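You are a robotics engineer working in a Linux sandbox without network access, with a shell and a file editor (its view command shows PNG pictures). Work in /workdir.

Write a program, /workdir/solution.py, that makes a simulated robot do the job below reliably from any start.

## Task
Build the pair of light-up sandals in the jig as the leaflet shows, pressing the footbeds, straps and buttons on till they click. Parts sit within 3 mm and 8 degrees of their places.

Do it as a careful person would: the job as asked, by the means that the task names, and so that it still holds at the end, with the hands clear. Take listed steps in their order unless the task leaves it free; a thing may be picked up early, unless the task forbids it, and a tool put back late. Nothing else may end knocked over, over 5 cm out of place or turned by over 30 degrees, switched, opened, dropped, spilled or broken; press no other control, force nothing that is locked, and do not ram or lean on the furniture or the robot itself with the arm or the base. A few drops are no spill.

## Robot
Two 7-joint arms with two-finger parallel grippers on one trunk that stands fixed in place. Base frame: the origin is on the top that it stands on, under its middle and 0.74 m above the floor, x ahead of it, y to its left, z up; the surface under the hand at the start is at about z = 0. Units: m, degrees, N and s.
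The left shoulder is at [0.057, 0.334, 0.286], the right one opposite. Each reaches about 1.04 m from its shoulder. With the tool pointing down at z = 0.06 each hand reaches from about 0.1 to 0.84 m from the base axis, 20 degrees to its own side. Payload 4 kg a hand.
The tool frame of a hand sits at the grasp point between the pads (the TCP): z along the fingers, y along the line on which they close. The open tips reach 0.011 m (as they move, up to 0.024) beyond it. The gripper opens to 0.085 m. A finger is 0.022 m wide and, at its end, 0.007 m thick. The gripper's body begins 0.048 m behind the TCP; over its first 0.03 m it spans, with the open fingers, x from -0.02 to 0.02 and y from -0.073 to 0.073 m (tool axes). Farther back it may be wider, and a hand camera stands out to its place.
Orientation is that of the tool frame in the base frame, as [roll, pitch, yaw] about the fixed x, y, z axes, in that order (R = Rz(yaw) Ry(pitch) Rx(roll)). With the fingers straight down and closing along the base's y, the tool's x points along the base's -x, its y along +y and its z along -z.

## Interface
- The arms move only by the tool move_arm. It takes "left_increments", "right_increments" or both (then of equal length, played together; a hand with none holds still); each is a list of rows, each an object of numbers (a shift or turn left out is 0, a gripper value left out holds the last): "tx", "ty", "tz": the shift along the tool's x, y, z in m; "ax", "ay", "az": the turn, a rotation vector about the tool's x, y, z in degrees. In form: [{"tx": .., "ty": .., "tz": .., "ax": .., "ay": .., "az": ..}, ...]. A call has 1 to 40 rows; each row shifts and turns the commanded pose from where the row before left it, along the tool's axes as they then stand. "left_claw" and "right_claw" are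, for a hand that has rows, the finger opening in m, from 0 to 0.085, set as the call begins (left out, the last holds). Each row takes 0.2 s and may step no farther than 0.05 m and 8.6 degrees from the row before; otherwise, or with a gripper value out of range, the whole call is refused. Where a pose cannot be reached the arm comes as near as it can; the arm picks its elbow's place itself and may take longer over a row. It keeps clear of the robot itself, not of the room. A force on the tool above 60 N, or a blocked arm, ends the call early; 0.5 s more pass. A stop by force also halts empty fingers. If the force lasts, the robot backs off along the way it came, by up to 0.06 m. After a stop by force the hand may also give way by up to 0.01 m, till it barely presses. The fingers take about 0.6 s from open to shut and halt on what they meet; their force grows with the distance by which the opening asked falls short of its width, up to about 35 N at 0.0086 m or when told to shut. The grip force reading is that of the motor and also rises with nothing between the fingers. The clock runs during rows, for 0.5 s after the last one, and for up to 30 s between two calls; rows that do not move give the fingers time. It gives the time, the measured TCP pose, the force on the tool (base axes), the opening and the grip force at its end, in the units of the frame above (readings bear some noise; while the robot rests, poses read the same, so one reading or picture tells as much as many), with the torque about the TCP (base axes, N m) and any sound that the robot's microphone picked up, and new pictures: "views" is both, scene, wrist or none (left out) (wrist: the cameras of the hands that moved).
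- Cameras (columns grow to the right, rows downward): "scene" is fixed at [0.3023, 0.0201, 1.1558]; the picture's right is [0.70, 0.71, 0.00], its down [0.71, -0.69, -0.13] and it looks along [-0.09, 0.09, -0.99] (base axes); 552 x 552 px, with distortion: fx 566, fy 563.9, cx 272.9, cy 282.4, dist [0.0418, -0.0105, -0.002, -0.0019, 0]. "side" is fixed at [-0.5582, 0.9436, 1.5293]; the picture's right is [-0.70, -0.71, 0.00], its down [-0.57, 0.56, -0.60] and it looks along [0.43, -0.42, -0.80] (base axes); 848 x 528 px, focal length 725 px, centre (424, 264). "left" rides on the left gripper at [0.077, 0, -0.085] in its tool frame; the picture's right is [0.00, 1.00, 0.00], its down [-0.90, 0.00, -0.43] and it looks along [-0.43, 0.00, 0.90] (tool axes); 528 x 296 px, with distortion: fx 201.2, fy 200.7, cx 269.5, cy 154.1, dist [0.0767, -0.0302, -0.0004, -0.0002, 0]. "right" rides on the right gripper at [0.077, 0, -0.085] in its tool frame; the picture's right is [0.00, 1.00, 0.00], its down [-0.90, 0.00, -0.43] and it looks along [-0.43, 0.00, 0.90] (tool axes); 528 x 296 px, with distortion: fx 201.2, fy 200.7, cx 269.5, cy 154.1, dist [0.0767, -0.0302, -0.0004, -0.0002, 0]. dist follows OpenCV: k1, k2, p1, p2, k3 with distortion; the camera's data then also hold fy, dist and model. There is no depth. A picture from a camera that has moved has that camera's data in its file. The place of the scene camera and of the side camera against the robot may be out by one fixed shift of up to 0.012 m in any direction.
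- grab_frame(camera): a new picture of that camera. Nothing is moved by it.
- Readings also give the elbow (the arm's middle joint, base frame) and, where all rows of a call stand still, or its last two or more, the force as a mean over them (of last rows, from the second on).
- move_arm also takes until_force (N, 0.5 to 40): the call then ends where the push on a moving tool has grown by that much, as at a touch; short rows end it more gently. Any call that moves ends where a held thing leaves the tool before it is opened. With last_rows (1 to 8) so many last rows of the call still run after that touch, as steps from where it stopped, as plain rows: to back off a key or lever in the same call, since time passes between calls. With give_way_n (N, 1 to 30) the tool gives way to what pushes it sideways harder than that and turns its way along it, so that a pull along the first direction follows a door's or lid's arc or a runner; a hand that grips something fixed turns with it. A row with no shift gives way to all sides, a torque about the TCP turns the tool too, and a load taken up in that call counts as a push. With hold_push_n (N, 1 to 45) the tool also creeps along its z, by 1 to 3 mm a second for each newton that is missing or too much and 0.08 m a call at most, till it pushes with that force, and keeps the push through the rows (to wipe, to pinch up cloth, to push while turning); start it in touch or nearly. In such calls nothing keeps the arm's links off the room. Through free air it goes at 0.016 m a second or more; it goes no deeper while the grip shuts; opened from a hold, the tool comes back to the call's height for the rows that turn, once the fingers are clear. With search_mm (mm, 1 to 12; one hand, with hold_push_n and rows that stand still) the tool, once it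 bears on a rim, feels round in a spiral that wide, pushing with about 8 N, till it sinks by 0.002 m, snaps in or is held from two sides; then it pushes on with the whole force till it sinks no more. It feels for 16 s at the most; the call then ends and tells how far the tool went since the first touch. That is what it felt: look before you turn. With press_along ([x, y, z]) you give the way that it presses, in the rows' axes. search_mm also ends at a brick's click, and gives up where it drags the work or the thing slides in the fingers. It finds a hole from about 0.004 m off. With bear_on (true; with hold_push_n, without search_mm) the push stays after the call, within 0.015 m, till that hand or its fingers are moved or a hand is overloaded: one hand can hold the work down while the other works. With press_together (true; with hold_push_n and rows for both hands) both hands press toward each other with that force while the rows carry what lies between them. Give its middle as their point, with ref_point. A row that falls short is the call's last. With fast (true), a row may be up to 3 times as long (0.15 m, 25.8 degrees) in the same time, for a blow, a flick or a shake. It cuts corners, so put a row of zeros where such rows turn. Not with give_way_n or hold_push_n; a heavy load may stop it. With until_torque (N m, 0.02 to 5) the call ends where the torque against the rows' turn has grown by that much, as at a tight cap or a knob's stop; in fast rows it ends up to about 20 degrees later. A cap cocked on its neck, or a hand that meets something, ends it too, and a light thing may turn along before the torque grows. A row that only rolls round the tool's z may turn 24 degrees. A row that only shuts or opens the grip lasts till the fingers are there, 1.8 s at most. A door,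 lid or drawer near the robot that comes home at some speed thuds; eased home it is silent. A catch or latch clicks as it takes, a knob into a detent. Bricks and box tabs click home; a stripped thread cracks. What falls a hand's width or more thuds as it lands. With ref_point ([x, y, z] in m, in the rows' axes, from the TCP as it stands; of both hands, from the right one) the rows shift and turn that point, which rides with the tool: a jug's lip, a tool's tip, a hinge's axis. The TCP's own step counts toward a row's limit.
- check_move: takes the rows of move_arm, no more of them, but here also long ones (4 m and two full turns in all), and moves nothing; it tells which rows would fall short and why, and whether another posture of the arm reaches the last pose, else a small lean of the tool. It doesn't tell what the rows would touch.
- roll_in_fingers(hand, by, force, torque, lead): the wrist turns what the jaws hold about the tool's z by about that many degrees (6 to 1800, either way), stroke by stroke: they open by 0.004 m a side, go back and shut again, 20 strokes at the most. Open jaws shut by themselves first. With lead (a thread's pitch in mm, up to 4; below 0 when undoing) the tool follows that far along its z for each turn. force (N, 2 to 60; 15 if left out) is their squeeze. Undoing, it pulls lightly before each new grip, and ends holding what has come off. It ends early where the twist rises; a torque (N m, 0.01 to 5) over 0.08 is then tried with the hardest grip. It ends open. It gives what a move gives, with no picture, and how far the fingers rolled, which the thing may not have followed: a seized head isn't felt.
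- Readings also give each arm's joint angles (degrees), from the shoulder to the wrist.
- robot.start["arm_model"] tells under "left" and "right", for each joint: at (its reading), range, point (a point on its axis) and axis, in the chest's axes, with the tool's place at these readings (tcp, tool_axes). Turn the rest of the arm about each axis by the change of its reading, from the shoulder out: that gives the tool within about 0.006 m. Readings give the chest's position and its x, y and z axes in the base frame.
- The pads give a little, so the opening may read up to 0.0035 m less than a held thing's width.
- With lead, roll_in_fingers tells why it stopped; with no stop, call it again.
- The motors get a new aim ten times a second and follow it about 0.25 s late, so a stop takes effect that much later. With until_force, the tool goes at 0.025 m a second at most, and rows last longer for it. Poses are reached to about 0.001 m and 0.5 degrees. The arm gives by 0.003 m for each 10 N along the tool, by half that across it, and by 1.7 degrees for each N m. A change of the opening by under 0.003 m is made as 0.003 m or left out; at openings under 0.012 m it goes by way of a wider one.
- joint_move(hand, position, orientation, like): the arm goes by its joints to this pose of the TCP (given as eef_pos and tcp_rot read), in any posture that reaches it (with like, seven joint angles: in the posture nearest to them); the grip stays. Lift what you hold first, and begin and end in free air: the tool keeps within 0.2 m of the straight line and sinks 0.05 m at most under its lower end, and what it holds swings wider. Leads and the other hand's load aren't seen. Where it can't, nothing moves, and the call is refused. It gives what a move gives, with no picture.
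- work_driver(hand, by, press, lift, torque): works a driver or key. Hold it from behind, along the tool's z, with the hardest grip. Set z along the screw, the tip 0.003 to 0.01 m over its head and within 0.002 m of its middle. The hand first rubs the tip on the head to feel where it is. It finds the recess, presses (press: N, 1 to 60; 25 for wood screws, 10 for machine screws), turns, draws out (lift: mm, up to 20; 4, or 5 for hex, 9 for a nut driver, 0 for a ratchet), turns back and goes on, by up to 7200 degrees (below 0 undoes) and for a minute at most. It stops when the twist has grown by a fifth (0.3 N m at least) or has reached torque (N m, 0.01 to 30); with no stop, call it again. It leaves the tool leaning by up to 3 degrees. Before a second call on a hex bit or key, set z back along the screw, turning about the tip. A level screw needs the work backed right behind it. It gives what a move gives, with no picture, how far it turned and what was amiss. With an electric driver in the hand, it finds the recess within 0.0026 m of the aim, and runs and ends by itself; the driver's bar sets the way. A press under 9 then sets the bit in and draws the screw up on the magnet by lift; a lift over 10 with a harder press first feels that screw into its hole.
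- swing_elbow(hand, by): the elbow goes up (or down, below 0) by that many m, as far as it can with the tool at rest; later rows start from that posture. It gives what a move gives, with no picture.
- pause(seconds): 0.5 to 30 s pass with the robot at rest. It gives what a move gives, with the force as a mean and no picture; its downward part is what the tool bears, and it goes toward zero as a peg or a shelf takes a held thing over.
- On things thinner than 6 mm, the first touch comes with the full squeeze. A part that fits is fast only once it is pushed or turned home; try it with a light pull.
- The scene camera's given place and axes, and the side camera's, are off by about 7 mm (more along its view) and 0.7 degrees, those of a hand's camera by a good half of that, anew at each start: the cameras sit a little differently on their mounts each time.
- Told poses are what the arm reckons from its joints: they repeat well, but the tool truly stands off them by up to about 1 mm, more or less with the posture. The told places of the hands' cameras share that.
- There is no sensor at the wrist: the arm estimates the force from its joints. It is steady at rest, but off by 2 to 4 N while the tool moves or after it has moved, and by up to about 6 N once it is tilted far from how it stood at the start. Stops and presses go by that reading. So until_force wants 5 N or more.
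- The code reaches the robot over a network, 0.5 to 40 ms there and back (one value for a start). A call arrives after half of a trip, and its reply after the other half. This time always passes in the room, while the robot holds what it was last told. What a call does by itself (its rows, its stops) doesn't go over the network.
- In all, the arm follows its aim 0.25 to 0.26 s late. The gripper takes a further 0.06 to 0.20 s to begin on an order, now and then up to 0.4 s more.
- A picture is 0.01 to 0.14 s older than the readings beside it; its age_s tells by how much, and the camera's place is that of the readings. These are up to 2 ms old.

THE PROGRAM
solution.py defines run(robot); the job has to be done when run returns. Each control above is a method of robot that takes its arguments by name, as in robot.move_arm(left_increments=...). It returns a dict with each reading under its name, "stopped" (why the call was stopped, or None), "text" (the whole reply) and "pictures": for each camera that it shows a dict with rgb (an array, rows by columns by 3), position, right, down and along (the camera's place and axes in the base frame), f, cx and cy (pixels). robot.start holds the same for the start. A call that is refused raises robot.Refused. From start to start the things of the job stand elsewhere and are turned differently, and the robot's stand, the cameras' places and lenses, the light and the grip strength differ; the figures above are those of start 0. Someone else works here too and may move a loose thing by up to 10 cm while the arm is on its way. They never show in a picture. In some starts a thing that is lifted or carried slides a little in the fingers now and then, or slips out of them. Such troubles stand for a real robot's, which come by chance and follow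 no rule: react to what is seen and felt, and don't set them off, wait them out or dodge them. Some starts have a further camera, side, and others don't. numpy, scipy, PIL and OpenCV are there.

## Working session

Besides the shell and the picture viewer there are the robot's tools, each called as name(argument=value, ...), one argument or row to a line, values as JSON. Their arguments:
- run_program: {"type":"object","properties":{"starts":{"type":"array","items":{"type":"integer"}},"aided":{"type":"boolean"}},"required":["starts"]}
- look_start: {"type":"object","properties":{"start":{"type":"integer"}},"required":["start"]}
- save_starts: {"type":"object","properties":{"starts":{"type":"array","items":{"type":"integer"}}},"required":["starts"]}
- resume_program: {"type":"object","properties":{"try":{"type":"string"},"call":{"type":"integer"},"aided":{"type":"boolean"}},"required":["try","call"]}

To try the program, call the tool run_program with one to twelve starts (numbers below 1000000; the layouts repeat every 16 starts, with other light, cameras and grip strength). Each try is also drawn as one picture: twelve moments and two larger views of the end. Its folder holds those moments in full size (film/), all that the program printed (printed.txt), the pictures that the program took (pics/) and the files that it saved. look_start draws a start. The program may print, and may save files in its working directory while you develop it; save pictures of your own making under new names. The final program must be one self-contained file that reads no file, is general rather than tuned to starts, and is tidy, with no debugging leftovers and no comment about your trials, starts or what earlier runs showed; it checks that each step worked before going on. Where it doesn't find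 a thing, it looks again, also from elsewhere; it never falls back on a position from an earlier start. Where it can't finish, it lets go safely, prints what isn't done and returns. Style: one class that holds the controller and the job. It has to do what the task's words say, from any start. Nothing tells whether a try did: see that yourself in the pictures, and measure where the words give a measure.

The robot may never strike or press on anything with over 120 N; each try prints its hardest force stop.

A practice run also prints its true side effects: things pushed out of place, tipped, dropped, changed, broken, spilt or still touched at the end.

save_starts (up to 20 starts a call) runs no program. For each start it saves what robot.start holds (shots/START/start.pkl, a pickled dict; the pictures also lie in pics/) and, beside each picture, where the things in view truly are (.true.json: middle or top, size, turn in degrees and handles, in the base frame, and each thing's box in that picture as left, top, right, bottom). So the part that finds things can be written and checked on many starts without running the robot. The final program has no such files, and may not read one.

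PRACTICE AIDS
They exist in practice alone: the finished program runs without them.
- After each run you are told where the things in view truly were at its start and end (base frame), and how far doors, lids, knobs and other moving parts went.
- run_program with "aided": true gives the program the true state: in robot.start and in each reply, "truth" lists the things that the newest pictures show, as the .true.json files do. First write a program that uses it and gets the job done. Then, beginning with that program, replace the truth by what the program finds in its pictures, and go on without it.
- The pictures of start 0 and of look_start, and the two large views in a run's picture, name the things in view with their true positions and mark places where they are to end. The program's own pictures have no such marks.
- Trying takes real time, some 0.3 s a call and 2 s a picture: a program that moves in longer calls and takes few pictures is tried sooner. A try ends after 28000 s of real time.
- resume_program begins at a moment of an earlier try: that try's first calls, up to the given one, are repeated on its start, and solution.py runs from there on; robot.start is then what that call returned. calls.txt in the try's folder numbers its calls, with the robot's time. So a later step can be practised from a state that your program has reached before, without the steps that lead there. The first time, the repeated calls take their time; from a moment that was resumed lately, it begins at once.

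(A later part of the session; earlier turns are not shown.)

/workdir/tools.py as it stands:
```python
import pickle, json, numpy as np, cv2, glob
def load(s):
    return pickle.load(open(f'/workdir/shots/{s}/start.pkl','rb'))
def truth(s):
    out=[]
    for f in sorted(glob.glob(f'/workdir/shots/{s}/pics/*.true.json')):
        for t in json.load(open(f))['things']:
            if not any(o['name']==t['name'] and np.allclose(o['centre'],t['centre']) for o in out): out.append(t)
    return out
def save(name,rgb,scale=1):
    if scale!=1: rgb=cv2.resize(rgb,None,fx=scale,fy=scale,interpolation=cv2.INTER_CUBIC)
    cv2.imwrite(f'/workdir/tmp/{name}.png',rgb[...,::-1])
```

View /workdir/tmp/scenes0.png

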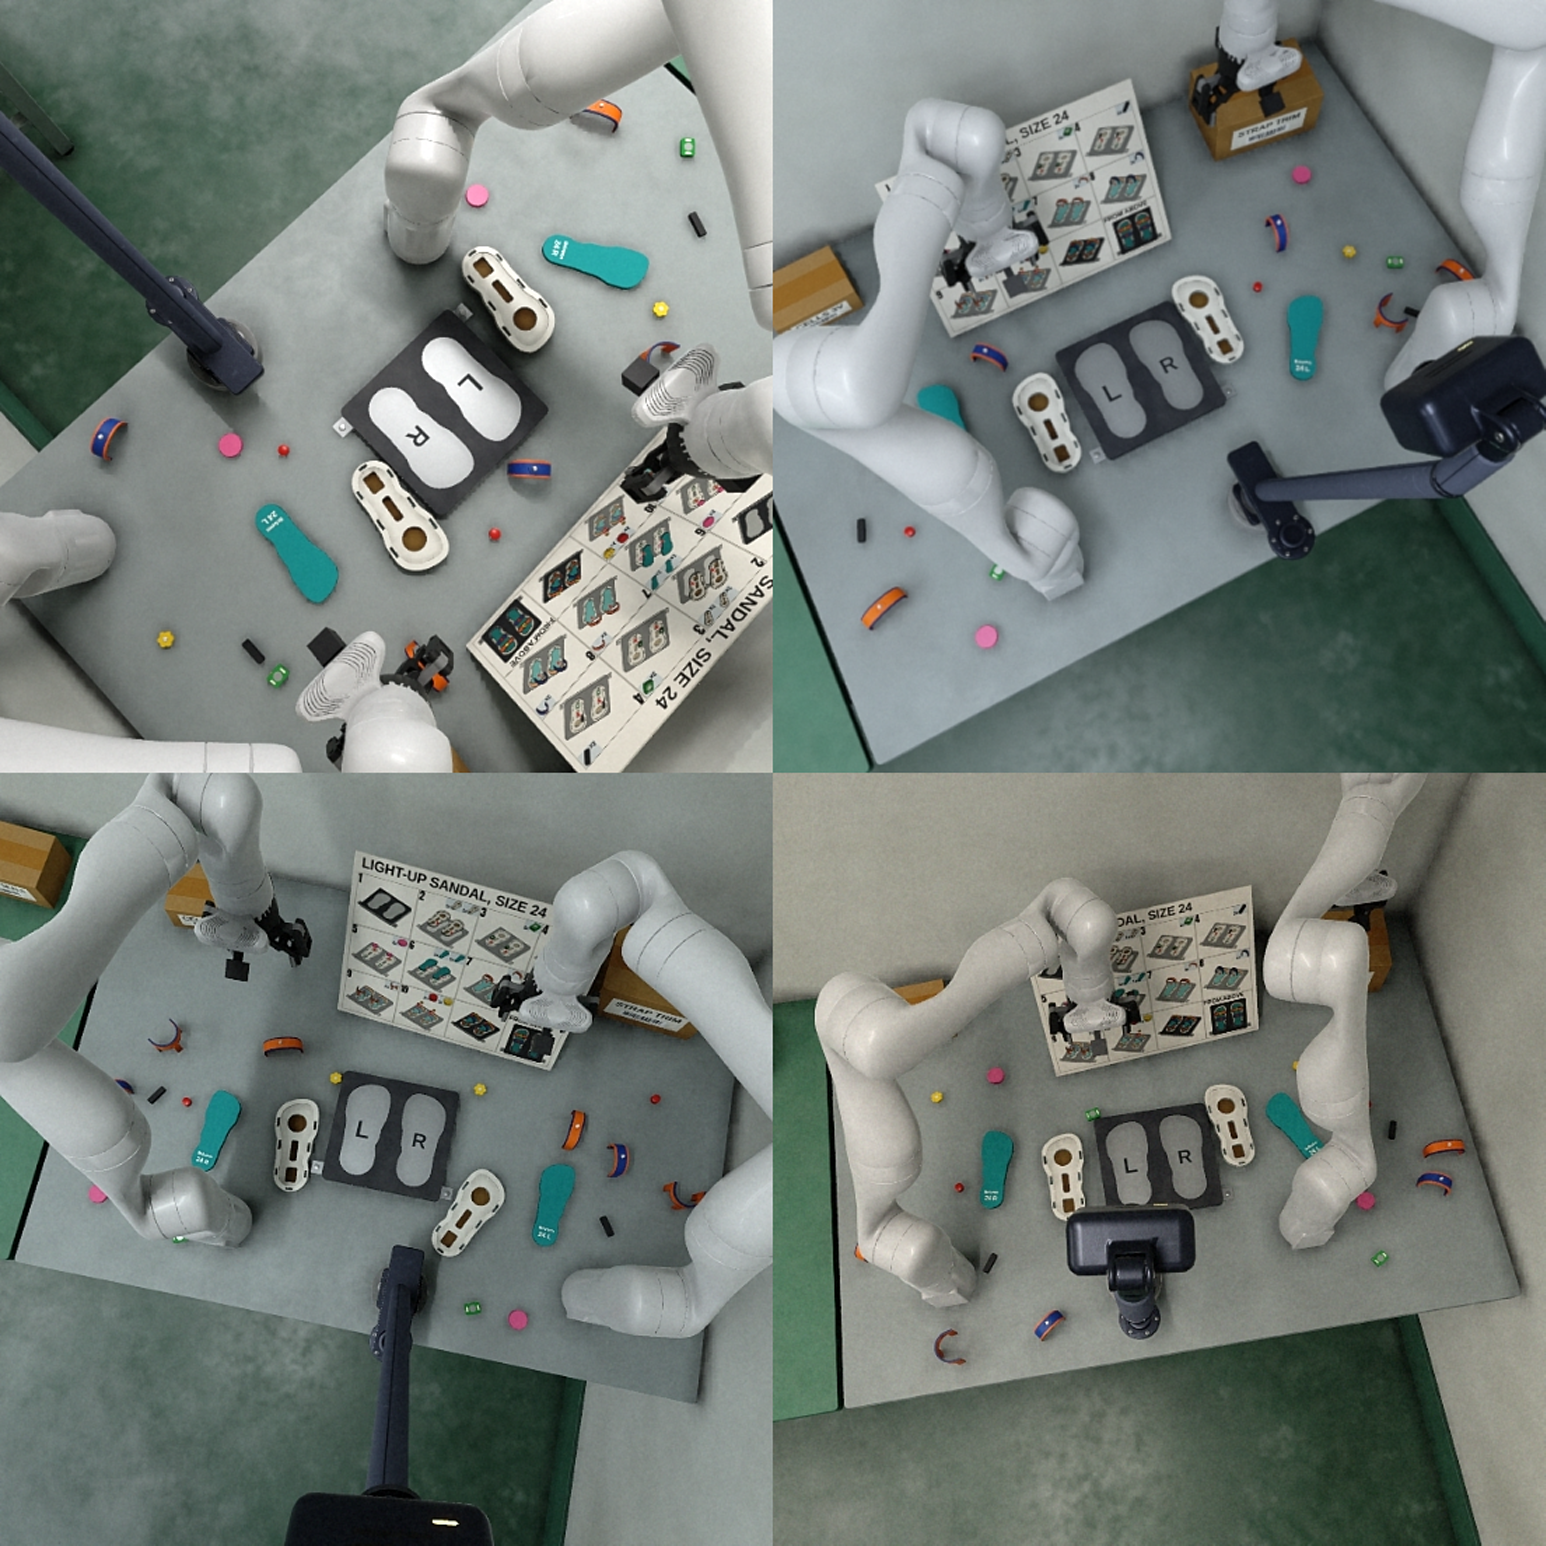

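View /workdir/tmp/scenes1.png

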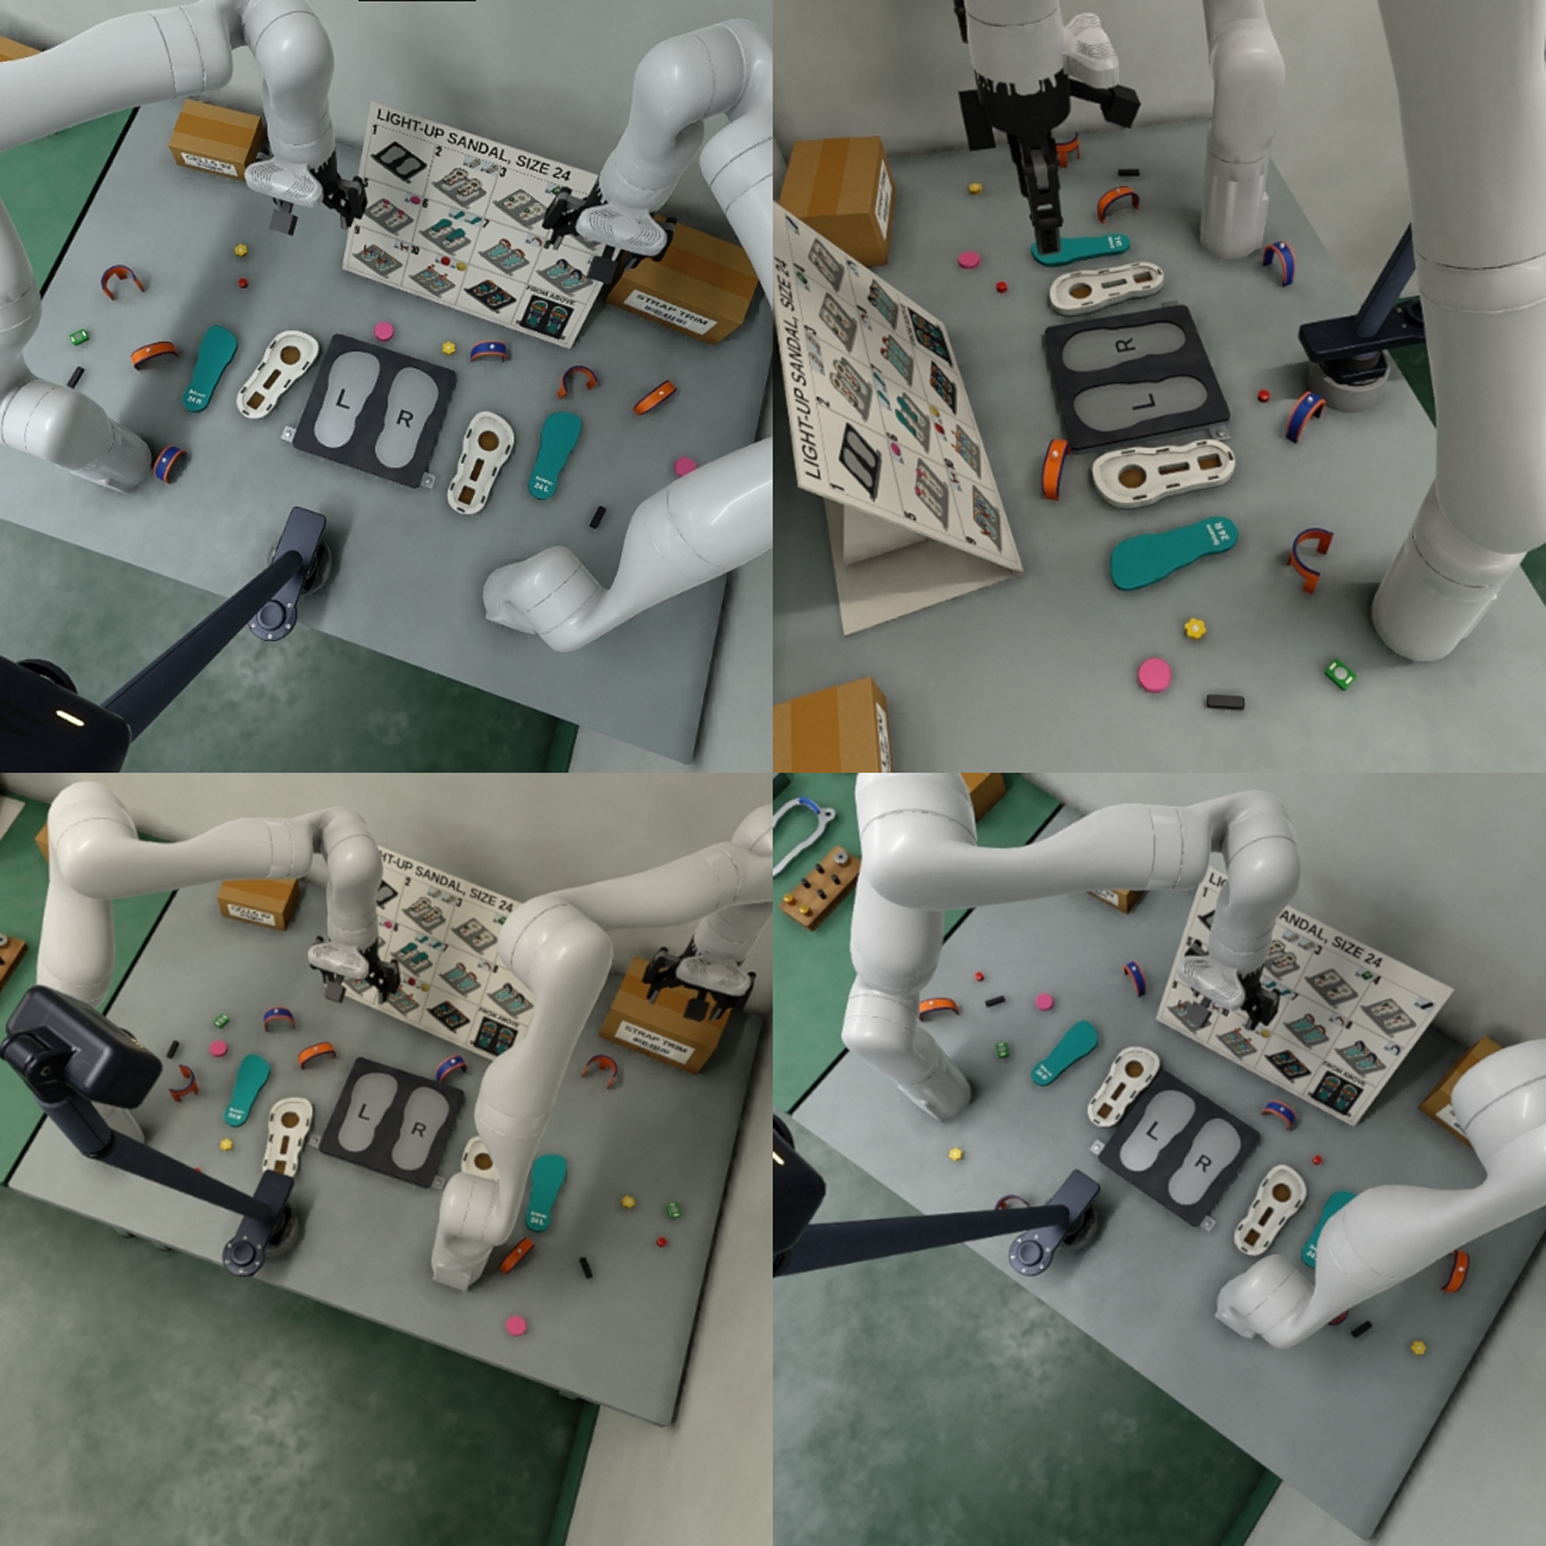

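View /workdir/tmp/l0.png

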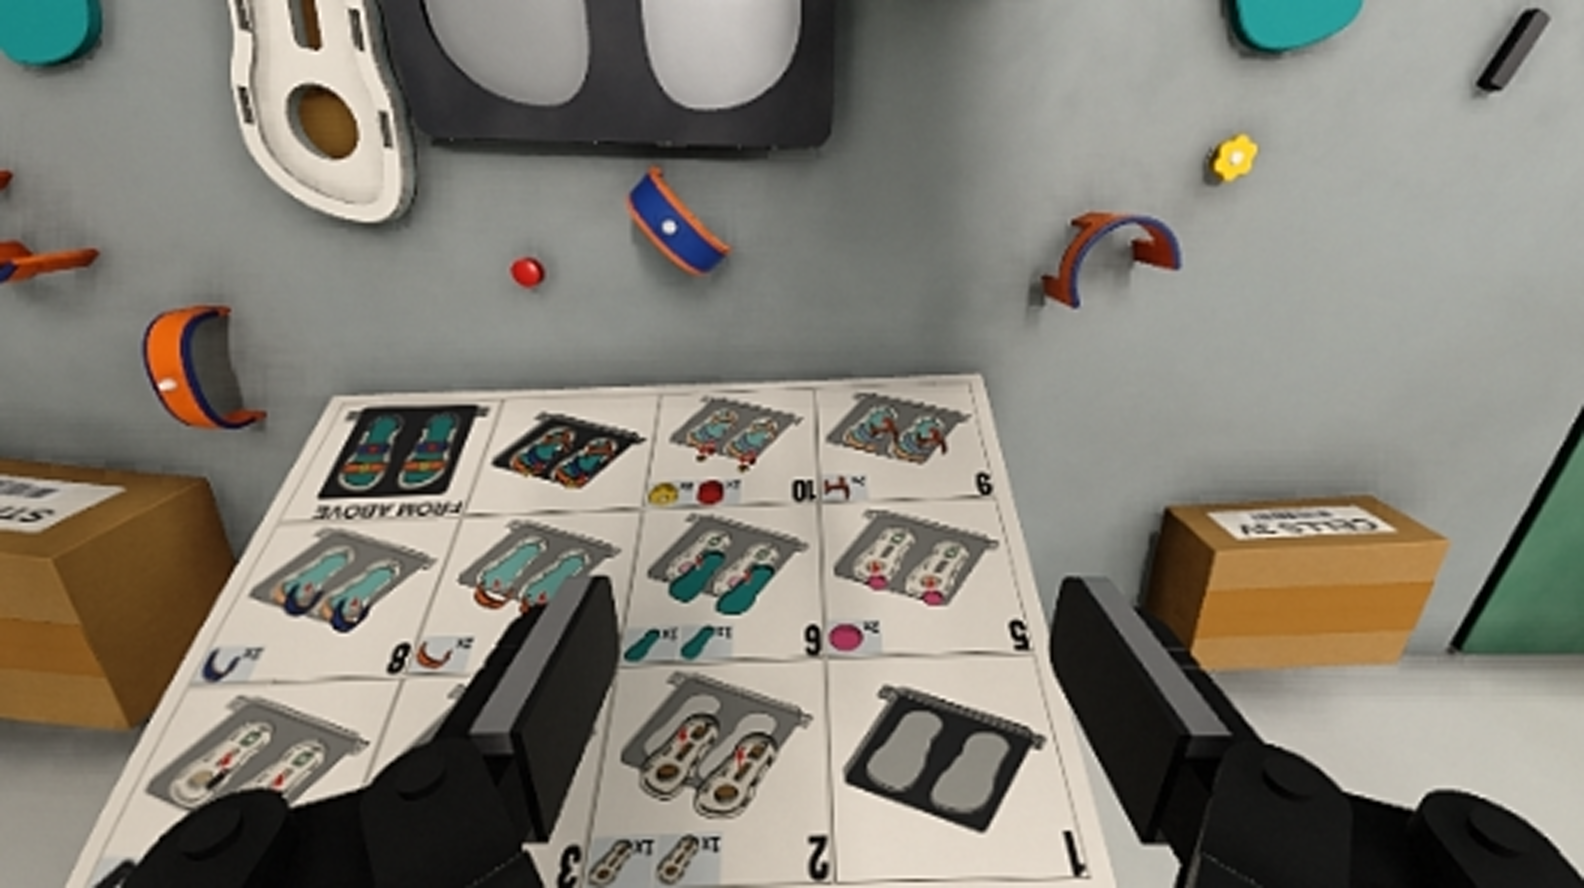

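```bash
cd /workdir; python3 -c "
from tools import *
for s in range(16):
    print('--',s, '; '.join(f\"{t['name'][:9]} {t['centre'][0]:.2f},{t['centre'][1]:.2f},{t['yaw']:.0f}\" for t in sorted(truth(s),key=lambda t:t['name'])))
import collections
c=collections.defaultdict(set)
for s in range(16):
    for t in truth(s): c[t['name']].add((tuple(t['size']),t['tilt'],tuple(t['foot_top_z']),tuple(k for k in t if k not in ('name','centre','size','yaw','tilt','foot_top_z','box'))))
for k,v in c.items(): print(k,v)
"
```

```text
-- 0 arch shan 0.34,0.63,-110; arch shan 0.33,-0.25,-91; ball cush 0.08,0.43,-171; ball cush 0.10,-0.08,46; flower bu 0.39,0.50,-124; heel stra 0.43,0.43,-68; instep st 0.42,0.20,-137; left foot 0.27,-0.12,-94; left outs 0.22,0.35,-96; light mod 0.24,0.71,-136; light mod 0.38,-0.25,-174; right foo 0.27,0.49,-61; right out 0.33,0.02,-98; round but 0.45,0.10,-141; toe strap 0.12,0.64,-154; toe strap 0.51,-0.09,177
-- 1 arch shan 0.25,0.57,-110; arch shan 0.17,-0.40,-49; ball cush 0.01,0.47,-24; ball cush 0.49,-0.37,133; flower bu 0.20,0.43,-122; heel stra 0.33,0.50,-97; instep st 0.42,0.28,43; left foot 0.22,-0.21,-123; left outs 0.27,0.24,-92; light mod 0.09,0.41,-144; light mod 0.27,-0.42,-28; right foo 0.34,0.38,-89; right out 0.32,-0.08,-91; round but 0.21,0.51,-42; toe strap 0.12,0.58,108; toe strap 0.19,-0.49,-164
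-- 2 arch shan 0.26,0.51,-122; arch shan 0.19,-0.35,-57; ball cush 0.06,0.57,129; ball cush -0.01,-0.21,157; flower bu 0.36,0.19,-51; heel stra 0.37,0.51,-32; instep st 0.25,0.58,123; left foot 0.21,-0.24,-94; left outs 0.22,0.24,-84; light mod 0.02,0.40,-157; light mod -0.00,-0.13,-159; right foo 0.22,0.39,-98; right out 0.16,-0.09,-116; round but 0.26,0.45,-20; toe strap 0.40,0.30,108; toe strap 0.35,-0.26,-6
-- 3 arch shan 0.08,0.26,-124; arch shan 0.21,-0.54,-110; ball cush 0.46,0.21,-83; ball cush 0.08,-0.45,-155; flower bu 0.43,0.33,-178; heel stra -0.07,0.34,-169; instep st -0.06,0.16,126; left foot 0.25,-0.36,-65; left outs 0.22,0.10,-91; light mod 0.34,0.03,-167; light mod -0.03,-0.45,-149; right foo 0.26,0.23,-102; right out 0.27,-0.23,-87; round but 0.23,0.30,-81; toe strap 0.15,0.47,-31; toe strap 0.15,-0.62,86
-- 4 arch shan 0.17,0.46,-95; arch shan 0.22,-0.43,-102; ball cush 0.41,0.00,-57; ball cush 0.34,-0.54,91; flower bu 0.47,0.29,29; flower bu 0.42,-0.11,-41; heel stra 0.35,0.45,127; instep st 0.08,0.25,173; left foot 0.30,-0.33,-93; left outs 0.28,0.15,-105; light mod 0.23,0.49,-132; right foo 0.25,0.26,-90; right out 0.24,-0.22,-95; round but 0.42,0.26,-20; toe strap 0.24,0.35,-49; toe strap 0.44,-0.46,-35
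-- 5 arch shan 0.28,0.37,-107; arch shan 0.18,-0.54,-102; ball cush 0.35,0.32,-56; ball cush 0.47,-0.37,174; flower bu 0.29,0.29,-30; heel stra 0.15,0.24,52; instep st 0.08,0.06,36; left foot 0.29,-0.36,-91; left outs 0.27,0.09,-91; light mod 0.16,0.37,-150; light mod 0.32,-0.54,86; right foo 0.29,0.19,-83; right out 0.27,-0.26,-86; round but 0.12,-0.00,-167; toe strap 0.40,0.06,68; toe strap 0.22,-0.44,-159
-- 6 arch shan 0.27,0.32,-88; arch shan 0.13,-0.54,-53; ball cush 0.31,0.24,-173; ball cush -0.01,-0.46,115; flower bu 0.12,0.14,-104; heel stra 0.20,0.26,6; instep st 0.40,0.15,-62; left foot 0.24,-0.44,-86; left outs 0.17,0.04,-79; light mod 0.36,0.26,-112; light mod 0.28,-0.66,122; right foo 0.24,0.15,-87; right out 0.21,-0.32,-86; round but 0.06,0.17,-141; toe strap 0.35,0.05,133; toe strap 0.10,-0.42,-24
-- 7 arch shan 0.26,0.37,-124; arch shan 0.14,-0.52,-111; ball cush 0.31,0.29,6; ball cush 0.30,-0.51,-12; flower bu -0.02,0.24,-30; heel stra -0.04,0.10,180; instep st 0.45,0.18,-116; left foot 0.26,-0.38,-89; left outs 0.26,0.07,-88; light mod 0.19,0.30,-42; light mod 0.39,-0.52,-107; right foo 0.25,0.20,-99; right out 0.22,-0.28,-89; round but 0.28,0.43,72; toe strap 0.18,0.44,-42; toe strap 0.31,-0.59,-166
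-- 8 arch shan 0.32,0.49,-131; arch shan 0.27,-0.35,-102; ball cush 0.39,0.54,-122; ball cush 0.34,-0.33,-140; flower bu 0.33,0.45,-77; heel stra 0.09,0.47,-106; instep st 0.27,0.60,112; left foot 0.29,-0.21,-72; left outs 0.24,0.23,-96; light mod 0.38,0.32,105; light mod 0.19,-0.30,132; right foo 0.26,0.34,-96; right out 0.28,-0.09,-86; round but 0.47,0.44,-59; toe strap 0.15,0.56,-17; toe strap 0.20,-0.46,-45
-- 9 arch shan 0.24,0.26,-64; arch shan 0.12,-0.62,-48; ball cush 0.37,0.37,139; ball cush 0.17,-0.58,-178; flower bu 0.02,0.10,-36; heel stra 0.19,0.35,-1; instep st 0.01,0.24,75; left foot 0.22,-0.50,-77; left outs 0.21,-0.02,-100; light mod 0.04,-0.10,63; light mod 0.18,-0.69,68; right foo 0.21,0.12,-71; right out 0.27,-0.36,-106; round but 0.38,-0.01,64; toe strap 0.43,0.09,85; toe strap 0.38,-0.62,17
-- 10 arch shan 0.34,0.25,-125; arch shan 0.21,-0.53,-109; ball cush 0.42,0.35,-4; ball cush 0.11,-0.56,177; flower bu 0.35,0.42,107; heel stra 0.46,0.26,175; instep st 0.32,0.17,33; left foot 0.24,-0.41,-110; left outs 0.19,0.05,-83; light mod 0.11,0.26,-69; light mod 0.12,-0.49,-15; right foo 0.19,0.17,-90; right out 0.23,-0.29,-81; round but 0.43,-0.12,-4; toe strap 0.41,0.09,125; toe strap 0.28,-0.67,25
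-- 11 arch shan 0.31,0.45,-114; arch shan 0.27,-0.51,-102; ball cush 0.49,0.16,34; ball cush 0.33,-0.54,69; flower bu 0.08,0.52,-28; heel stra 0.53,0.45,-108; instep st 0.17,0.34,171; left foot 0.25,-0.32,-90; left outs 0.30,0.15,-85; light mod 0.40,0.27,141; light mod 0.39,-0.35,-37; right foo 0.23,0.26,-90; right out 0.29,-0.23,-90; round but 0.43,0.40,79; toe strap 0.16,0.42,40; toe strap 0.38,-0.42,-66
-- 12 arch shan 0.12,0.42,-79; arch shan 0.27,-0.39,-52; ball cush 0.37,0.54,65; ball cush 0.44,-0.30,6; flower bu 0.46,0.33,-84; heel stra 0.23,0.58,-148; instep st 0.17,0.36,-106; left foot 0.34,-0.22,-96; left outs 0.30,0.26,-93; light mod 0.55,0.43,11; light mod 0.37,-0.49,166; right foo 0.31,0.39,-54; right out 0.35,-0.09,-108; round but 0.51,0.34,-93; toe strap 0.04,0.43,-147; toe strap 0.33,-0.33,76
-- 13 arch shan 0.34,0.45,-67; arch shan 0.14,-0.44,-48; ball cush 0.43,0.26,11; ball cush 0.41,-0.21,-11; flower bu 0.45,0.11,-105; heel stra 0.51,0.29,-83; instep st 0.25,0.52,-77; left foot 0.26,-0.34,-98; left outs 0.30,0.14,-105; light mod 0.20,0.41,103; light mod 0.10,-0.25,171; right foo 0.29,0.31,-63; right out 0.23,-0.22,-91; round but 0.03,0.23,-51; toe strap 0.07,0.12,30; toe strap 0.46,-0.33,-26
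-- 14 arch shan 0.28,0.47,-107; arch shan 0.22,-0.43,-57; ball cush 0.16,0.34,155; ball cush 0.44,-0.26,26; flower bu 0.40,0.25,-163; heel stra 0.50,0.56,-173; instep st 0.09,0.17,145; left foot 0.23,-0.31,-68; left outs 0.24,0.22,-92; light mod 0.27,0.53,144; light mod 0.13,-0.44,-34; right foo 0.28,0.32,-76; right out 0.27,-0.17,-89; round but 0.43,0.31,-59; toe strap 0.10,0.41,169; toe strap 0.23,-0.51,66
-- 15 arch shan 0.21,0.62,-106; arch shan 0.12,-0.19,-79; ball cush 0.45,0.45,156; ball cush 0.42,-0.01,-145; flower bu 0.17,0.46,-78; heel stra 0.07,0.52,-171; instep st 0.42,0.60,50; left foot 0.25,-0.12,-97; left outs 0.31,0.36,-99; light mod 0.25,0.56,-75; light mod 0.21,-0.24,-169; right foo 0.30,0.49,-106; right out 0.16,0.01,-112; round but 0.32,0.70,-129; toe strap 0.16,0.70,-41; toe strap 0.03,-0.21,84
left outsole {((0.078, 0.174, 0.018), 0, (0.0, 0.018), ())}
light module {((0.02, 0.027, 0.009), 0, (0.0, 0.009), ())}
arch shank {((0.012, 0.038, 0.009), 0, (0.0, 0.009), ())}
ball cushion {((0.034, 0.034, 0.009), 0, (0.0, 0.009), ())}
right outsole {((0.078, 0.174, 0.018), 0, (0.0, 0.018), ())}
left footbed {((0.059, 0.156, 0.01), 0, (0.0, 0.01), ())}
toe strap {((0.071, 0.023, 0.05), 0, (0.0, 0.05), ())}
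flower button {((0.022, 0.02, 0.01), 0, (0.0, 0.01), ())}
instep strap {((0.057, 0.023, 0.06), 0, (0.0, 0.061), ())}
round button {((0.016, 0.016, 0.01), 0, (0.0, 0.011), ())}
heel strap {((0.056, 0.037, 0.046), 0, (0.0, 0.046), ())}
right footbed {((0.059, 0.156, 0.01), 0, (0.0, 0.01), ())}
```

look_start(
  start=5,
)

```text
time: 0.0
left_eef_pos: [0.376, -0.0158, 0.3373]
left_tcp_rot: [180.0, 0.0, 180.0]
left_contact_force: [0.0, 0.0, 0.0]
left_wrist_torque: [0.0, 0.0, 0.0]
left_gripper_width: 0.0851
left_finger_force: 0.0
left_joint angles: [46.5, 21.7, -1.5, 73.7, 0.5, 84.5, 132.1]
left_elbow: [0.171, 0.221, 0.6769]
right_eef_pos: [0.4046, -0.5472, 0.2871]
right_tcp_rot: [-180.0, 0.0, -180.0]
right_contact_force: [0.0, 0.0, 0.0]
right_wrist_torque: [0.0, 0.0, 0.0]
right_gripper_width: 0.0851
right_finger_force: 0.1
right_joint angles: [-8.9, 15.7, 30.8, 93.7, -8.3, 72.9, -138.8]
right_elbow: [0.174, -0.354, 0.6899]
chest position: [0.0001, -0.0002, 0.2856]
chest axes: [[1.0, 0.0, 0.0], [0.0, 1.0, 0.0], [0.0, 0.0, 1.0]]
pictures: runs/002_start5/pics/000_scene.png, runs/002_start5/pics/000_right.png, runs/002_start5/pics/000_left.png, runs/002_start5/pics/000_side.png
```

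View /workdir/runs/002_start5/pics/000_scene.png

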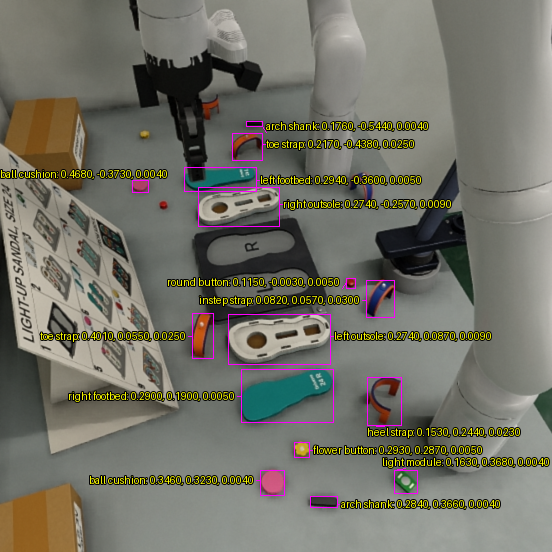

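```bash
cd /workdir; cat >> tools.py <<'E'
def ray(p,uv):
    K=np.array([[p['f'],0,p['cx']],[0,p.get('fy',p['f']),p['cy']],[0,0,1.]])
    n=cv2.undistortPoints(np.array(uv,float).reshape(-1,1,2),K,np.array(p.get('dist',np.zeros(5)),float)).reshape(-1,2)
    return n[:,:1]*p['right']+n[:,1:]*p['down']+p['along']
def onplane(p,uv,z=0):
    d=ray(p,uv); return p['position']+d*((z-p['position'][2])/d[:,2])[:,None]
def tri(obs):
    A=np.zeros((3,3));b=np.zeros(3)
    for p,uv in obs:
        d=ray(p,uv)[0];d/=np.linalg.norm(d);M=np.eye(3)-np.outer(d,d);A+=M;b+=M@p['position']
    return np.linalg.solve(A,b)
E
python3 -c "
from tools import *
d=load(0);P=d['pictures']
print(onplane(P['left'],[[111,132.3],[327.3,125]]))
print(onplane(P['side'],[[289,254],[399,175]]))
print(tri([(P['side'],[357,78]),(P['scene'],[420,552])]))
d=load(5);P=d['pictures']
save('side5',P['side']['rgb'],2)
d=load(2);P=d['pictures']
print(onplane(P['scene'],np.array([[337,1010-773],[553,1070-773]])/1.4))
"
```

```text
[[ 0.53083204 -0.04175012  0.        ]
 [ 0.514837    0.38649811  0.        ]]
[[ 0.53265088  0.37422743  0.        ]
 [ 0.53754352 -0.03279128  0.        ]]
[ 0.659889   -0.01811813  0.28456125]
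[[ 0.50234949  0.21929809  0.        ]
 [ 0.46414207 -0.20581537  0.        ]]
```

View /workdir/tmp/side5.png

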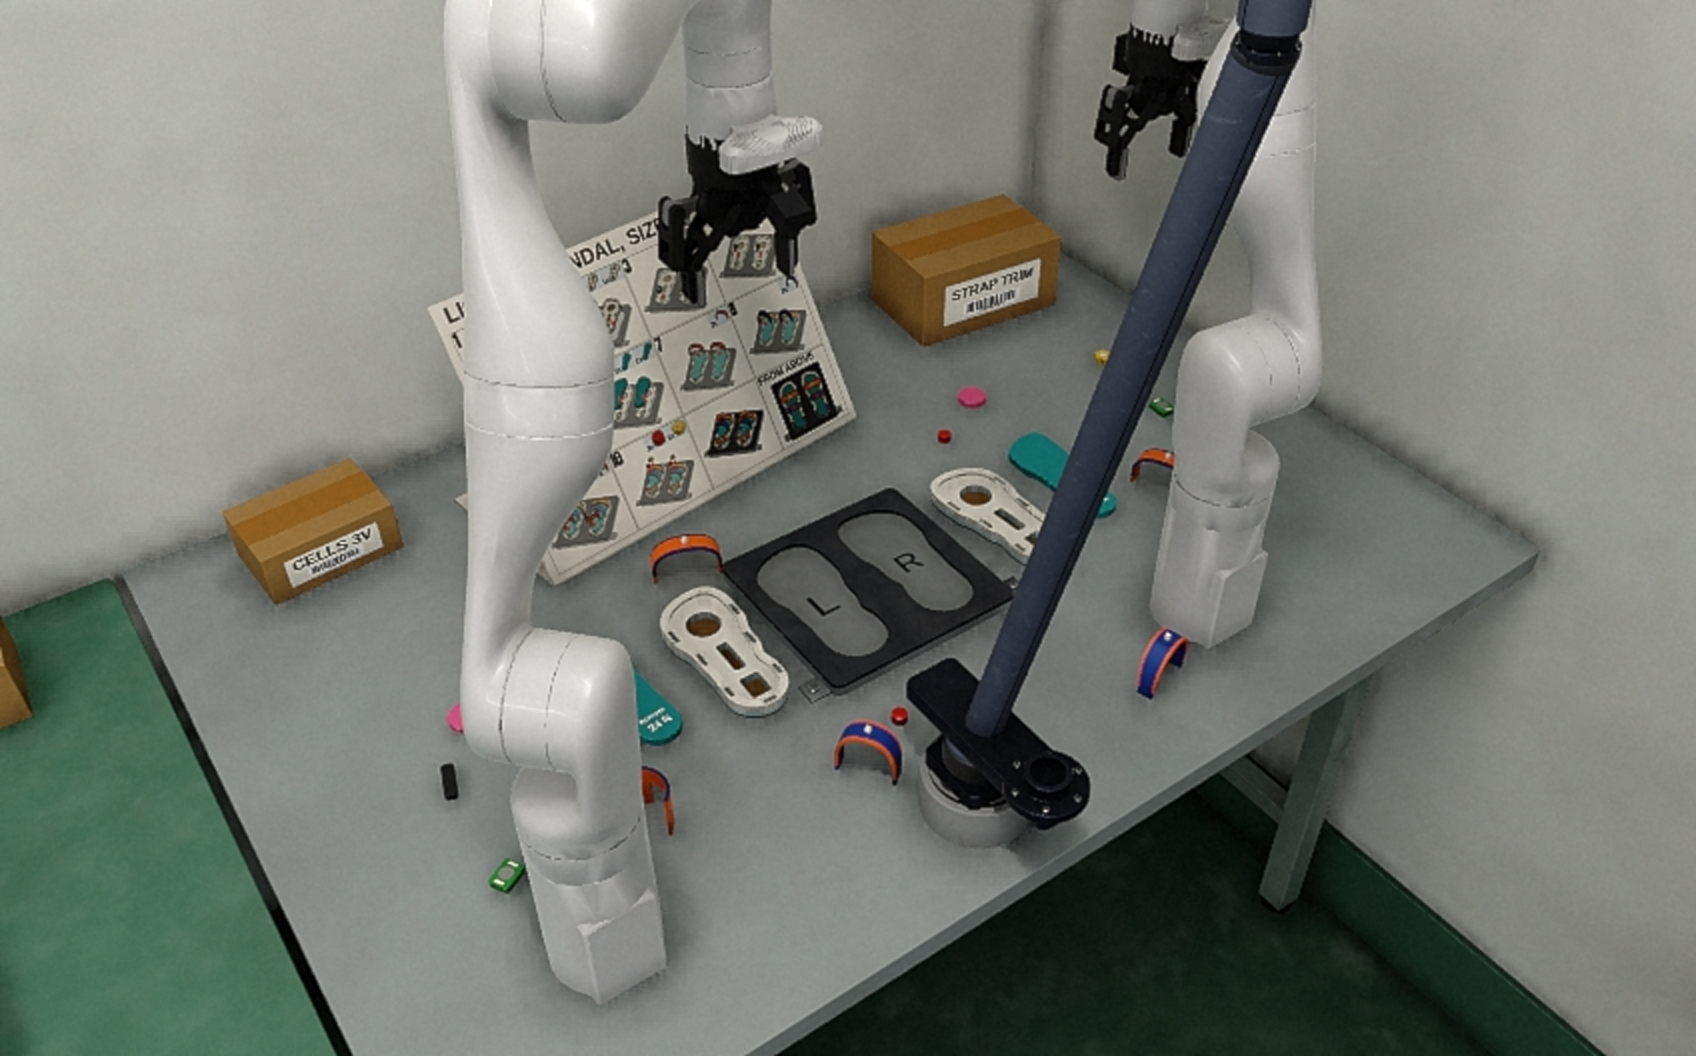

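```bash
cd /workdir; cat > lib.py <<'E'
import numpy as np, pickle, math
from scipy.spatial.transform import Rotation as Rot
def down(yaw):
    return Rot.from_euler('xyz',[180,0,180+yaw],degrees=True).as_matrix()
class Dev:
    def __init__(s,robot):
        s.r=robot; s.last=robot.start; s.shots=[]
    def pose(s,h):
        return np.array(s.last[h+'_eef_pos'],float),Rot.from_euler('xyz',s.last[h+'_tcp_rot'],degrees=True).as_matrix()
    def rows(s,p0,R0,p1,R1,step=0.04,turn=8):
        rv=Rot.from_matrix(R0.T@R1).as_rotvec()
        n=max(1,math.ceil(np.linalg.norm(p1-p0)/step),math.ceil(np.degrees(np.linalg.norm(rv))/turn))
        out=[];R=R0;dR=Rot.from_rotvec(rv/n).as_matrix();a=np.degrees(rv/n)
        for i in range(n):
            t=R.T@(p1-p0)/n
            out.append(dict(tx=t[0],ty=t[1],tz=t[2],ax=a[0],ay=a[1],az=a[2]));R=R@dR
        return [{k:float(v) for k,v in o.items()} for o in out]
    def go(s,h,p,R=None,claw=None,step=0.04,turn=8,quiet=False,**kw):
        p0,R0=s.pose(h); R=R0 if R is None else R; p=np.array(p,float)
        rows=s.rows(p0,R0,p,R,step,turn)
        for i in range(0,len(rows),40):
            a={h+'_increments':rows[i:i+40]}
            if claw is not None: a[h+'_claw']=claw
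            s.last=s.r.move_arm(**a,**kw)
            if s.last['stopped']: break
        q,Q=s.pose(h)
        if not quiet: print(h,'go',np.round(p,4),'err mm',np.round((q-p)*1e3,1),'deg',np.round(np.degrees(Rot.from_matrix(R.T@Q).as_rotvec()),2),'F',s.last[h+'_contact_force'],'w',s.last[h+'_gripper_width'],s.last['stopped'],s.last[h+'_joint angles'])
        return s.last
    def snap(s,cam,tag=''):
        r=s.r.grab_frame(camera=cam); p=dict(r['pictures'][cam]); p['cam']=cam;p['tag']=tag
        if cam in('left','right'): p['tool']=s.pose(cam); p['width']=s.last[cam+'_gripper_width']; p['joints']=s.last[cam+'_joint angles']
        p['truth']=r.get('truth')
        s.shots.append(p); return p
    def dump(s): pickle.dump(s.shots,open('shots.pkl','wb'))
CAM=np.array([0.077,0,-0.085]); AL=np.array([-0.43,0,0.903])
def look_pose(target,dist,R):
    return np.array(target)-R@(AL*dist+CAM)
E
cat > solution.py <<'E'
import sys; sys.path.insert(0,'/workdir')
from lib import *
def run(robot):
    d=Dev(robot)
    r=robot.grab_frame(camera='left'); print({k:v for k,v in r.items() if k!='pictures'})
    d.go('right',[0.35,-0.4,0.3],down(0))
    a=np.array([0.531,-0.042,0]);b=np.array([0.515,0.386,0]);up=np.array([0.14,0.005,0.285])
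    R=down(2)@Rot.from_euler('y',-33,degrees=True).as_matrix()
    print(R@AL)
    d.go('left',[0.42,0.27,0.3],R)
    for v in (0.75,0.45,0.22):
        for u in ((0.87,0.62,0.38,0.13) if v!=0.45 else (0.13,0.38,0.62,0.87)):
            t=a+(b-a)*u+up*v
            d.go('left',look_pose(t,0.15,R),R,until_force=10)
            d.snap('left','leaf')
    d.go('left',[0.42,0.27,0.3],down(0))
    d.snap('scene')
    d.dump()
E

```

```text
(no output)
```

run_program(
  starts=[0],
  aided=true,
)

```text
start 0: the program ran to its end; ended at 67 s after 29 calls; force stops 0; side effects: none; picture: runs/003_start0/film.png
truly, at the start (base frame, m): left outsole middle [0.219, 0.353, 0.009], turned -96.0 degrees; light module middle [0.244, 0.709, 0.004], turned -136.0 degrees; arch shank middle [0.336, 0.633, 0.004], turned -110.0 degrees; ball cushion middle [0.079, 0.432, 0.004], turned -171.0 degrees; right outsole middle [0.334, 0.018, 0.009], turned -98.0 degrees; light module middle [0.378, -0.252, 0.004], turned -174.0 degrees; arch shank middle [0.331, -0.254, 0.004], turned -91.0 degrees; ball cushion middle [0.098, -0.084, 0.004], turned 46.0 degrees; left footbed middle [0.271, -0.118, 0.005], turned -94.0 degrees; toe strap middle [0.116, 0.641, 0.025], turned -154.0 degrees; flower button middle [0.387, 0.501, 0.005], turned -124.0 degrees; instep strap middle [0.418, 0.196, 0.03], turned -137.0 degrees; round button middle [0.449, 0.099, 0.005], turned -141.0 degrees; heel strap middle [0.432, 0.434, 0.023], turned -68.0 degrees; right footbed middle [0.268, 0.486, 0.005], turned -61.0 degrees; toe strap middle [0.509, -0.094, 0.025], turned 177.0 degrees
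truly, at the end (base frame, m): left outsole middle [0.219, 0.353, 0.009], turned -96.0 degrees; light module middle [0.244, 0.709, 0.004], turned -136.0 degrees; arch shank middle [0.336, 0.633, 0.004], turned -110.0 degrees; ball cushion middle [0.079, 0.432, 0.004], turned -171.0 degrees; right outsole middle [0.334, 0.018, 0.009], turned -98.0 degrees; light module middle [0.378, -0.252, 0.004], turned -174.0 degrees; arch shank middle [0.331, -0.254, 0.004], turned -91.0 degrees; ball cushion middle [0.098, -0.084, 0.004], turned 46.0 degrees; left footbed middle [0.271, -0.118, 0.005], turned -94.0 degrees; toe strap middle [0.116, 0.641, 0.025], turned -154.0 degrees; flower button middle [0.387, 0.501, 0.005], turned -124.0 degrees; instep strap middle [0.418, 0.196, 0.03], turned -137.0 degrees; round button middle [0.449, 0.099, 0.005], turned -141.0 degrees; heel strap middle [0.432, 0.434, 0.023], turned -68.0 degrees; right footbed middle [0.268, 0.486, 0.005], turned -61.0 degrees; toe strap middle [0.509, -0.094, 0.025], turned 177.0 degrees
ht go [ 0.35 -0.4   0.3 ] err mm [14.5 49.3  1.9] deg [ 0.7 -0.3 -0.8] F [-1.6, 0.2, -0.3] w 0.0852 stopped in row 8 (right hand): the arm was blocked (upper arm on something outside); the commanded pose is now the measured one [-73.0, 7.3, -75.7, 105.6, 8.2, 72.5, 175.8]
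[ 0.85191811  0.02974964 -0.52312474]
left go [0.42 0.27 0.3 ] err mm [-0.2  0.7 -0.5] deg [ 0.09  0.1  -0.17] F [-2.7, 0.1, 0.4] w 0.0852 None [-34.0, -14.2, -39.9, 126.2, -7.2, 32.2, 175.2]
left go [0.6051 0.3335 0.2629] err mm [ 0.3 -1.   0.1] deg [-0.2 -0.  -0. ] F [-1.9, -0.2, 1.1] w 0.0852 None [-29.3, 19.8, -38.8, 106.1, 34.4, 28.8, 147.6]
left go [0.6091 0.2265 0.2629] err mm [-0.6  0.5  0.6] deg [-0.25 -0.    0.08] F [-3.4, -0.3, -1.1] w 0.0852 None [-8.6, 21.1, -32.9, 102.9, 43.2, 34.7, 127.6]
left go [0.6129 0.1238 0.2629] err mm [-0.3  0.3  0.8] deg [ 0.35 -0.1   0.08] F [-1.9, 0.8, -1.0] w 0.0852 None [7.2, 26.0, -30.8, 95.3, 48.2, 42.7, 114.9]
left go [0.6169 0.0168 0.2629] err mm [0.1 0.6 0. ] deg [ 0.08 -0.   -0.34] F [-2.3, 0.5, -1.5] w 0.0852 None [21.8, 33.9, -29.1, 82.1, 50.8, 53.1, 107.6]
left go [0.5749 0.0153 0.1774] err mm [ 0.2 -0.5 -0.8] deg [-0.04  0.2   0.25] F [-1.5, 0.1, -0.7] w 0.0852 None [27.6, 35.8, -23.3, 95.6, 60.5, 42.9, 90.5]
left go [0.5709 0.1223 0.1774] err mm [-0.3  0.3  0.6] deg [0.01 0.2  0.17] F [-2.1, -1.7, -0.9] w 0.0852 None [16.2, 28.1, -21.6, 109.2, 63.7, 31.6, 92.7]
left go [0.5671 0.225  0.1774] err mm [-0.3  0.5  0. ] deg [-0.11 -0.4  -0.17] F [-0.8, -0.7, -0.5] w 0.0852 None [4.2, 22.8, -18.1, 118.3, 68.1, 19.9, 97.2]
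left go [0.5631 0.332  0.1774] err mm [ 0.6 -0.1 -0.2] deg [-0.06 -0.4  -0.25] F [-1.3, -1.3, -1.5] w 0.0852 None [-16.2, 21.1, -21.4, 121.9, 64.5, 10.7, 114.9]
left go [0.5309 0.3309 0.1118] err mm [-0.5 -0.7  0.1] deg [-0.14  0.4   0.25] F [-0.5, -0.2, -0.3] w 0.0852 None [27.5, 29.0, 35.3, 132.6, 54.6, -18.2, 120.0]
left go [0.5349 0.2239 0.1118] err mm [-0.1  0.6  0.7] deg [0.15 0.   0.08] F [-2.2, -0.7, 0.3] w 0.0852 None [45.8, 30.8, 35.2, 128.7, 42.6, -8.5, 114.7]
left go [0.5387 0.1211 0.1118] err mm [-0.3 -1.   0.2] deg [ 0.1 -0.  -0. ] F [-2.0, -0.2, -0.6] w 0.0852 None [56.4, 33.9, 30.4, 119.2, 36.8, 4.0, 107.4]
left go [0.5427 0.0141 0.1118] err mm [-0.1  0.5 -0.1] deg [ 0.05 -0.    0.08] F [-1.2, 0.0, -0.9] w 0.0852 None [61.8, 39.0, 24.4, 105.3, 30.0, 17.3, 105.6]
left go [0.42 0.27 0.3 ] err mm [-0.5  0.3 -0.5] deg [ 0.2 -0.  -0. ] F [-0.7, -0.4, 0.0] w 0.0852 None [10.9, 8.7, 2.2, 98.5, -0.5, 72.9, 171.3]
```

```bash
cd /workdir; ls runs/003_start0 runs/003_start0/*/; head -c 1500 runs/003_start0/printed.txt; head -8 runs/003_start0/calls.txt; python3 -c "
from tools import *
S=pickle.load(open('runs/003_start0/shots.pkl','rb'))
ims=[s['rgb'][::-1,::-1][40:260,130:400] for s in S if s['tag']=='leaf']
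ims=ims[:4]+ims[4:8][::-1]+ims[8:]
save('leafA',np.vstack([np.hstack(ims[0:2]),np.hstack(ims[2:4])]),3)
save('leafB',np.vstack([np.hstack(ims[4:6]),np.hstack(ims[6:8])]),3)
save('leafC',np.vstack([np.hstack(ims[8:10]),np.hstack(ims[10:12])]),3)
"
```

```text
runs/003_start0:
calls.txt
film
film.png
pics
printed.txt
shots.pkl
solution.py

runs/003_start0/film/:
00_0s.png
01_6s.png
02_14s.png
03_23s.png
04_33s.png
05_42s.png
06_42s.png
07_51s.png
08_60s.png
09_67s.png
10_67s.png
11_67s.png

runs/003_start0/pics/:
000_left.json
000_left.png
000_right.json
000_right.png
000_scene.json
000_scene.png
000_side.json
000_side.png
001_left.json
001_left.png
007_left.json
007_left.png
009_left.json
009_left.png
012_left.json
012_left.png
014_left.json
014_left.png
017_left.json
017_left.png
019_left.json
019_left.png
022_left.json
022_left.png
024_left.json
024_left.png
027_left.json
027_left.png
029_left.json
029_left.png
032_left.json
032_left.png
034_left.json
034_left.png
037_scene.json
037_scene.png
{'stopped': None, 'text': 'taken', 'taken': '', 'truth': [{'name': 'left outsole', 'centre': [0.219, 0.353, 0.009], 'size': [0.078, 0.174, 0.018], 'yaw': -96.0, 'tilt': 0, 'foot_top_z': [0.0, 0.018]}, {'name': 'light module', 'centre': [0.244, 0.709, 0.004], 'size': [0.02, 0.027, 0.009], 'yaw': -136.0, 'tilt': 0, 'foot_top_z': [0.0, 0.009]}, {'name': 'arch shank', 'centre': [0.336, 0.633, 0.004], 'size': [0.012, 0.038, 0.009], 'yaw': -110.0, 'tilt': 0, 'foot_top_z': [0.0, 0.009]}, {'name': 'ball cushion', 'centre': [0.079, 0.432, 0.004], 'size': [0.034, 0.034, 0.009], 'yaw': -171.0, 'tilt': 0, 'foot_top_z': [0.0, 0.009]}, {'name': 'right outsole', 'centre': [0.334, 0.018, 0.009], 'size': [0.078, 0.174, 0.018], 'yaw': -98.0, 'tilt': 0, 'foot_top_z': [0.0, 0.018]}, {'name': 'light module',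 'centre': [0.378, -0.252, 0.004], 'size': [0.02, 0.027, 0.009], 'yaw': -174.0, 'tilt': 0, 'foot_top_z': [0.0, 0.009]}, {'name': 'arch shank', 'centre': [0.331, -0.254, 0.004], 'size': [0.012, 0.038, 0.009], 'yaw': -91.0, 'tilt': 0, 'foot_top_z': [0.0, 0.009]}, {'name': 'ball cushion', 'centre': [0.098, -0.084, 0.004], 'size': [0.034, 0.034, 0.009], 'yaw': 46.0, 'tilt': 0, 'foot_top_z': [0.0, 0.009]}, {'name': 'left footbed', 'centre': [0.271, -0.118, 0.005], 'size': [0.059, 0.156, 0.01], 'yaw': -94.0, 'tilt': 0, 'foot_top_z': [0.0, 0.01]}, {'name': 'toe strap', 'centre': [0.116, 0.641, 0.025], 'size': [0.071, 0.023, 0.05], 'yaw': -154.0, 'tilt': 0, 'foot_top_z': [0.0, 0.05]}, {'name': 'flower1 0.1 s grab_frame
2 3.5 s move_arm
3 5.6 s move_arm
4 14.0 s move_arm
5 14.0 s grab_frame
6 18.8 s move_arm
7 18.8 s grab_frame
8 23.4 s move_arm
```

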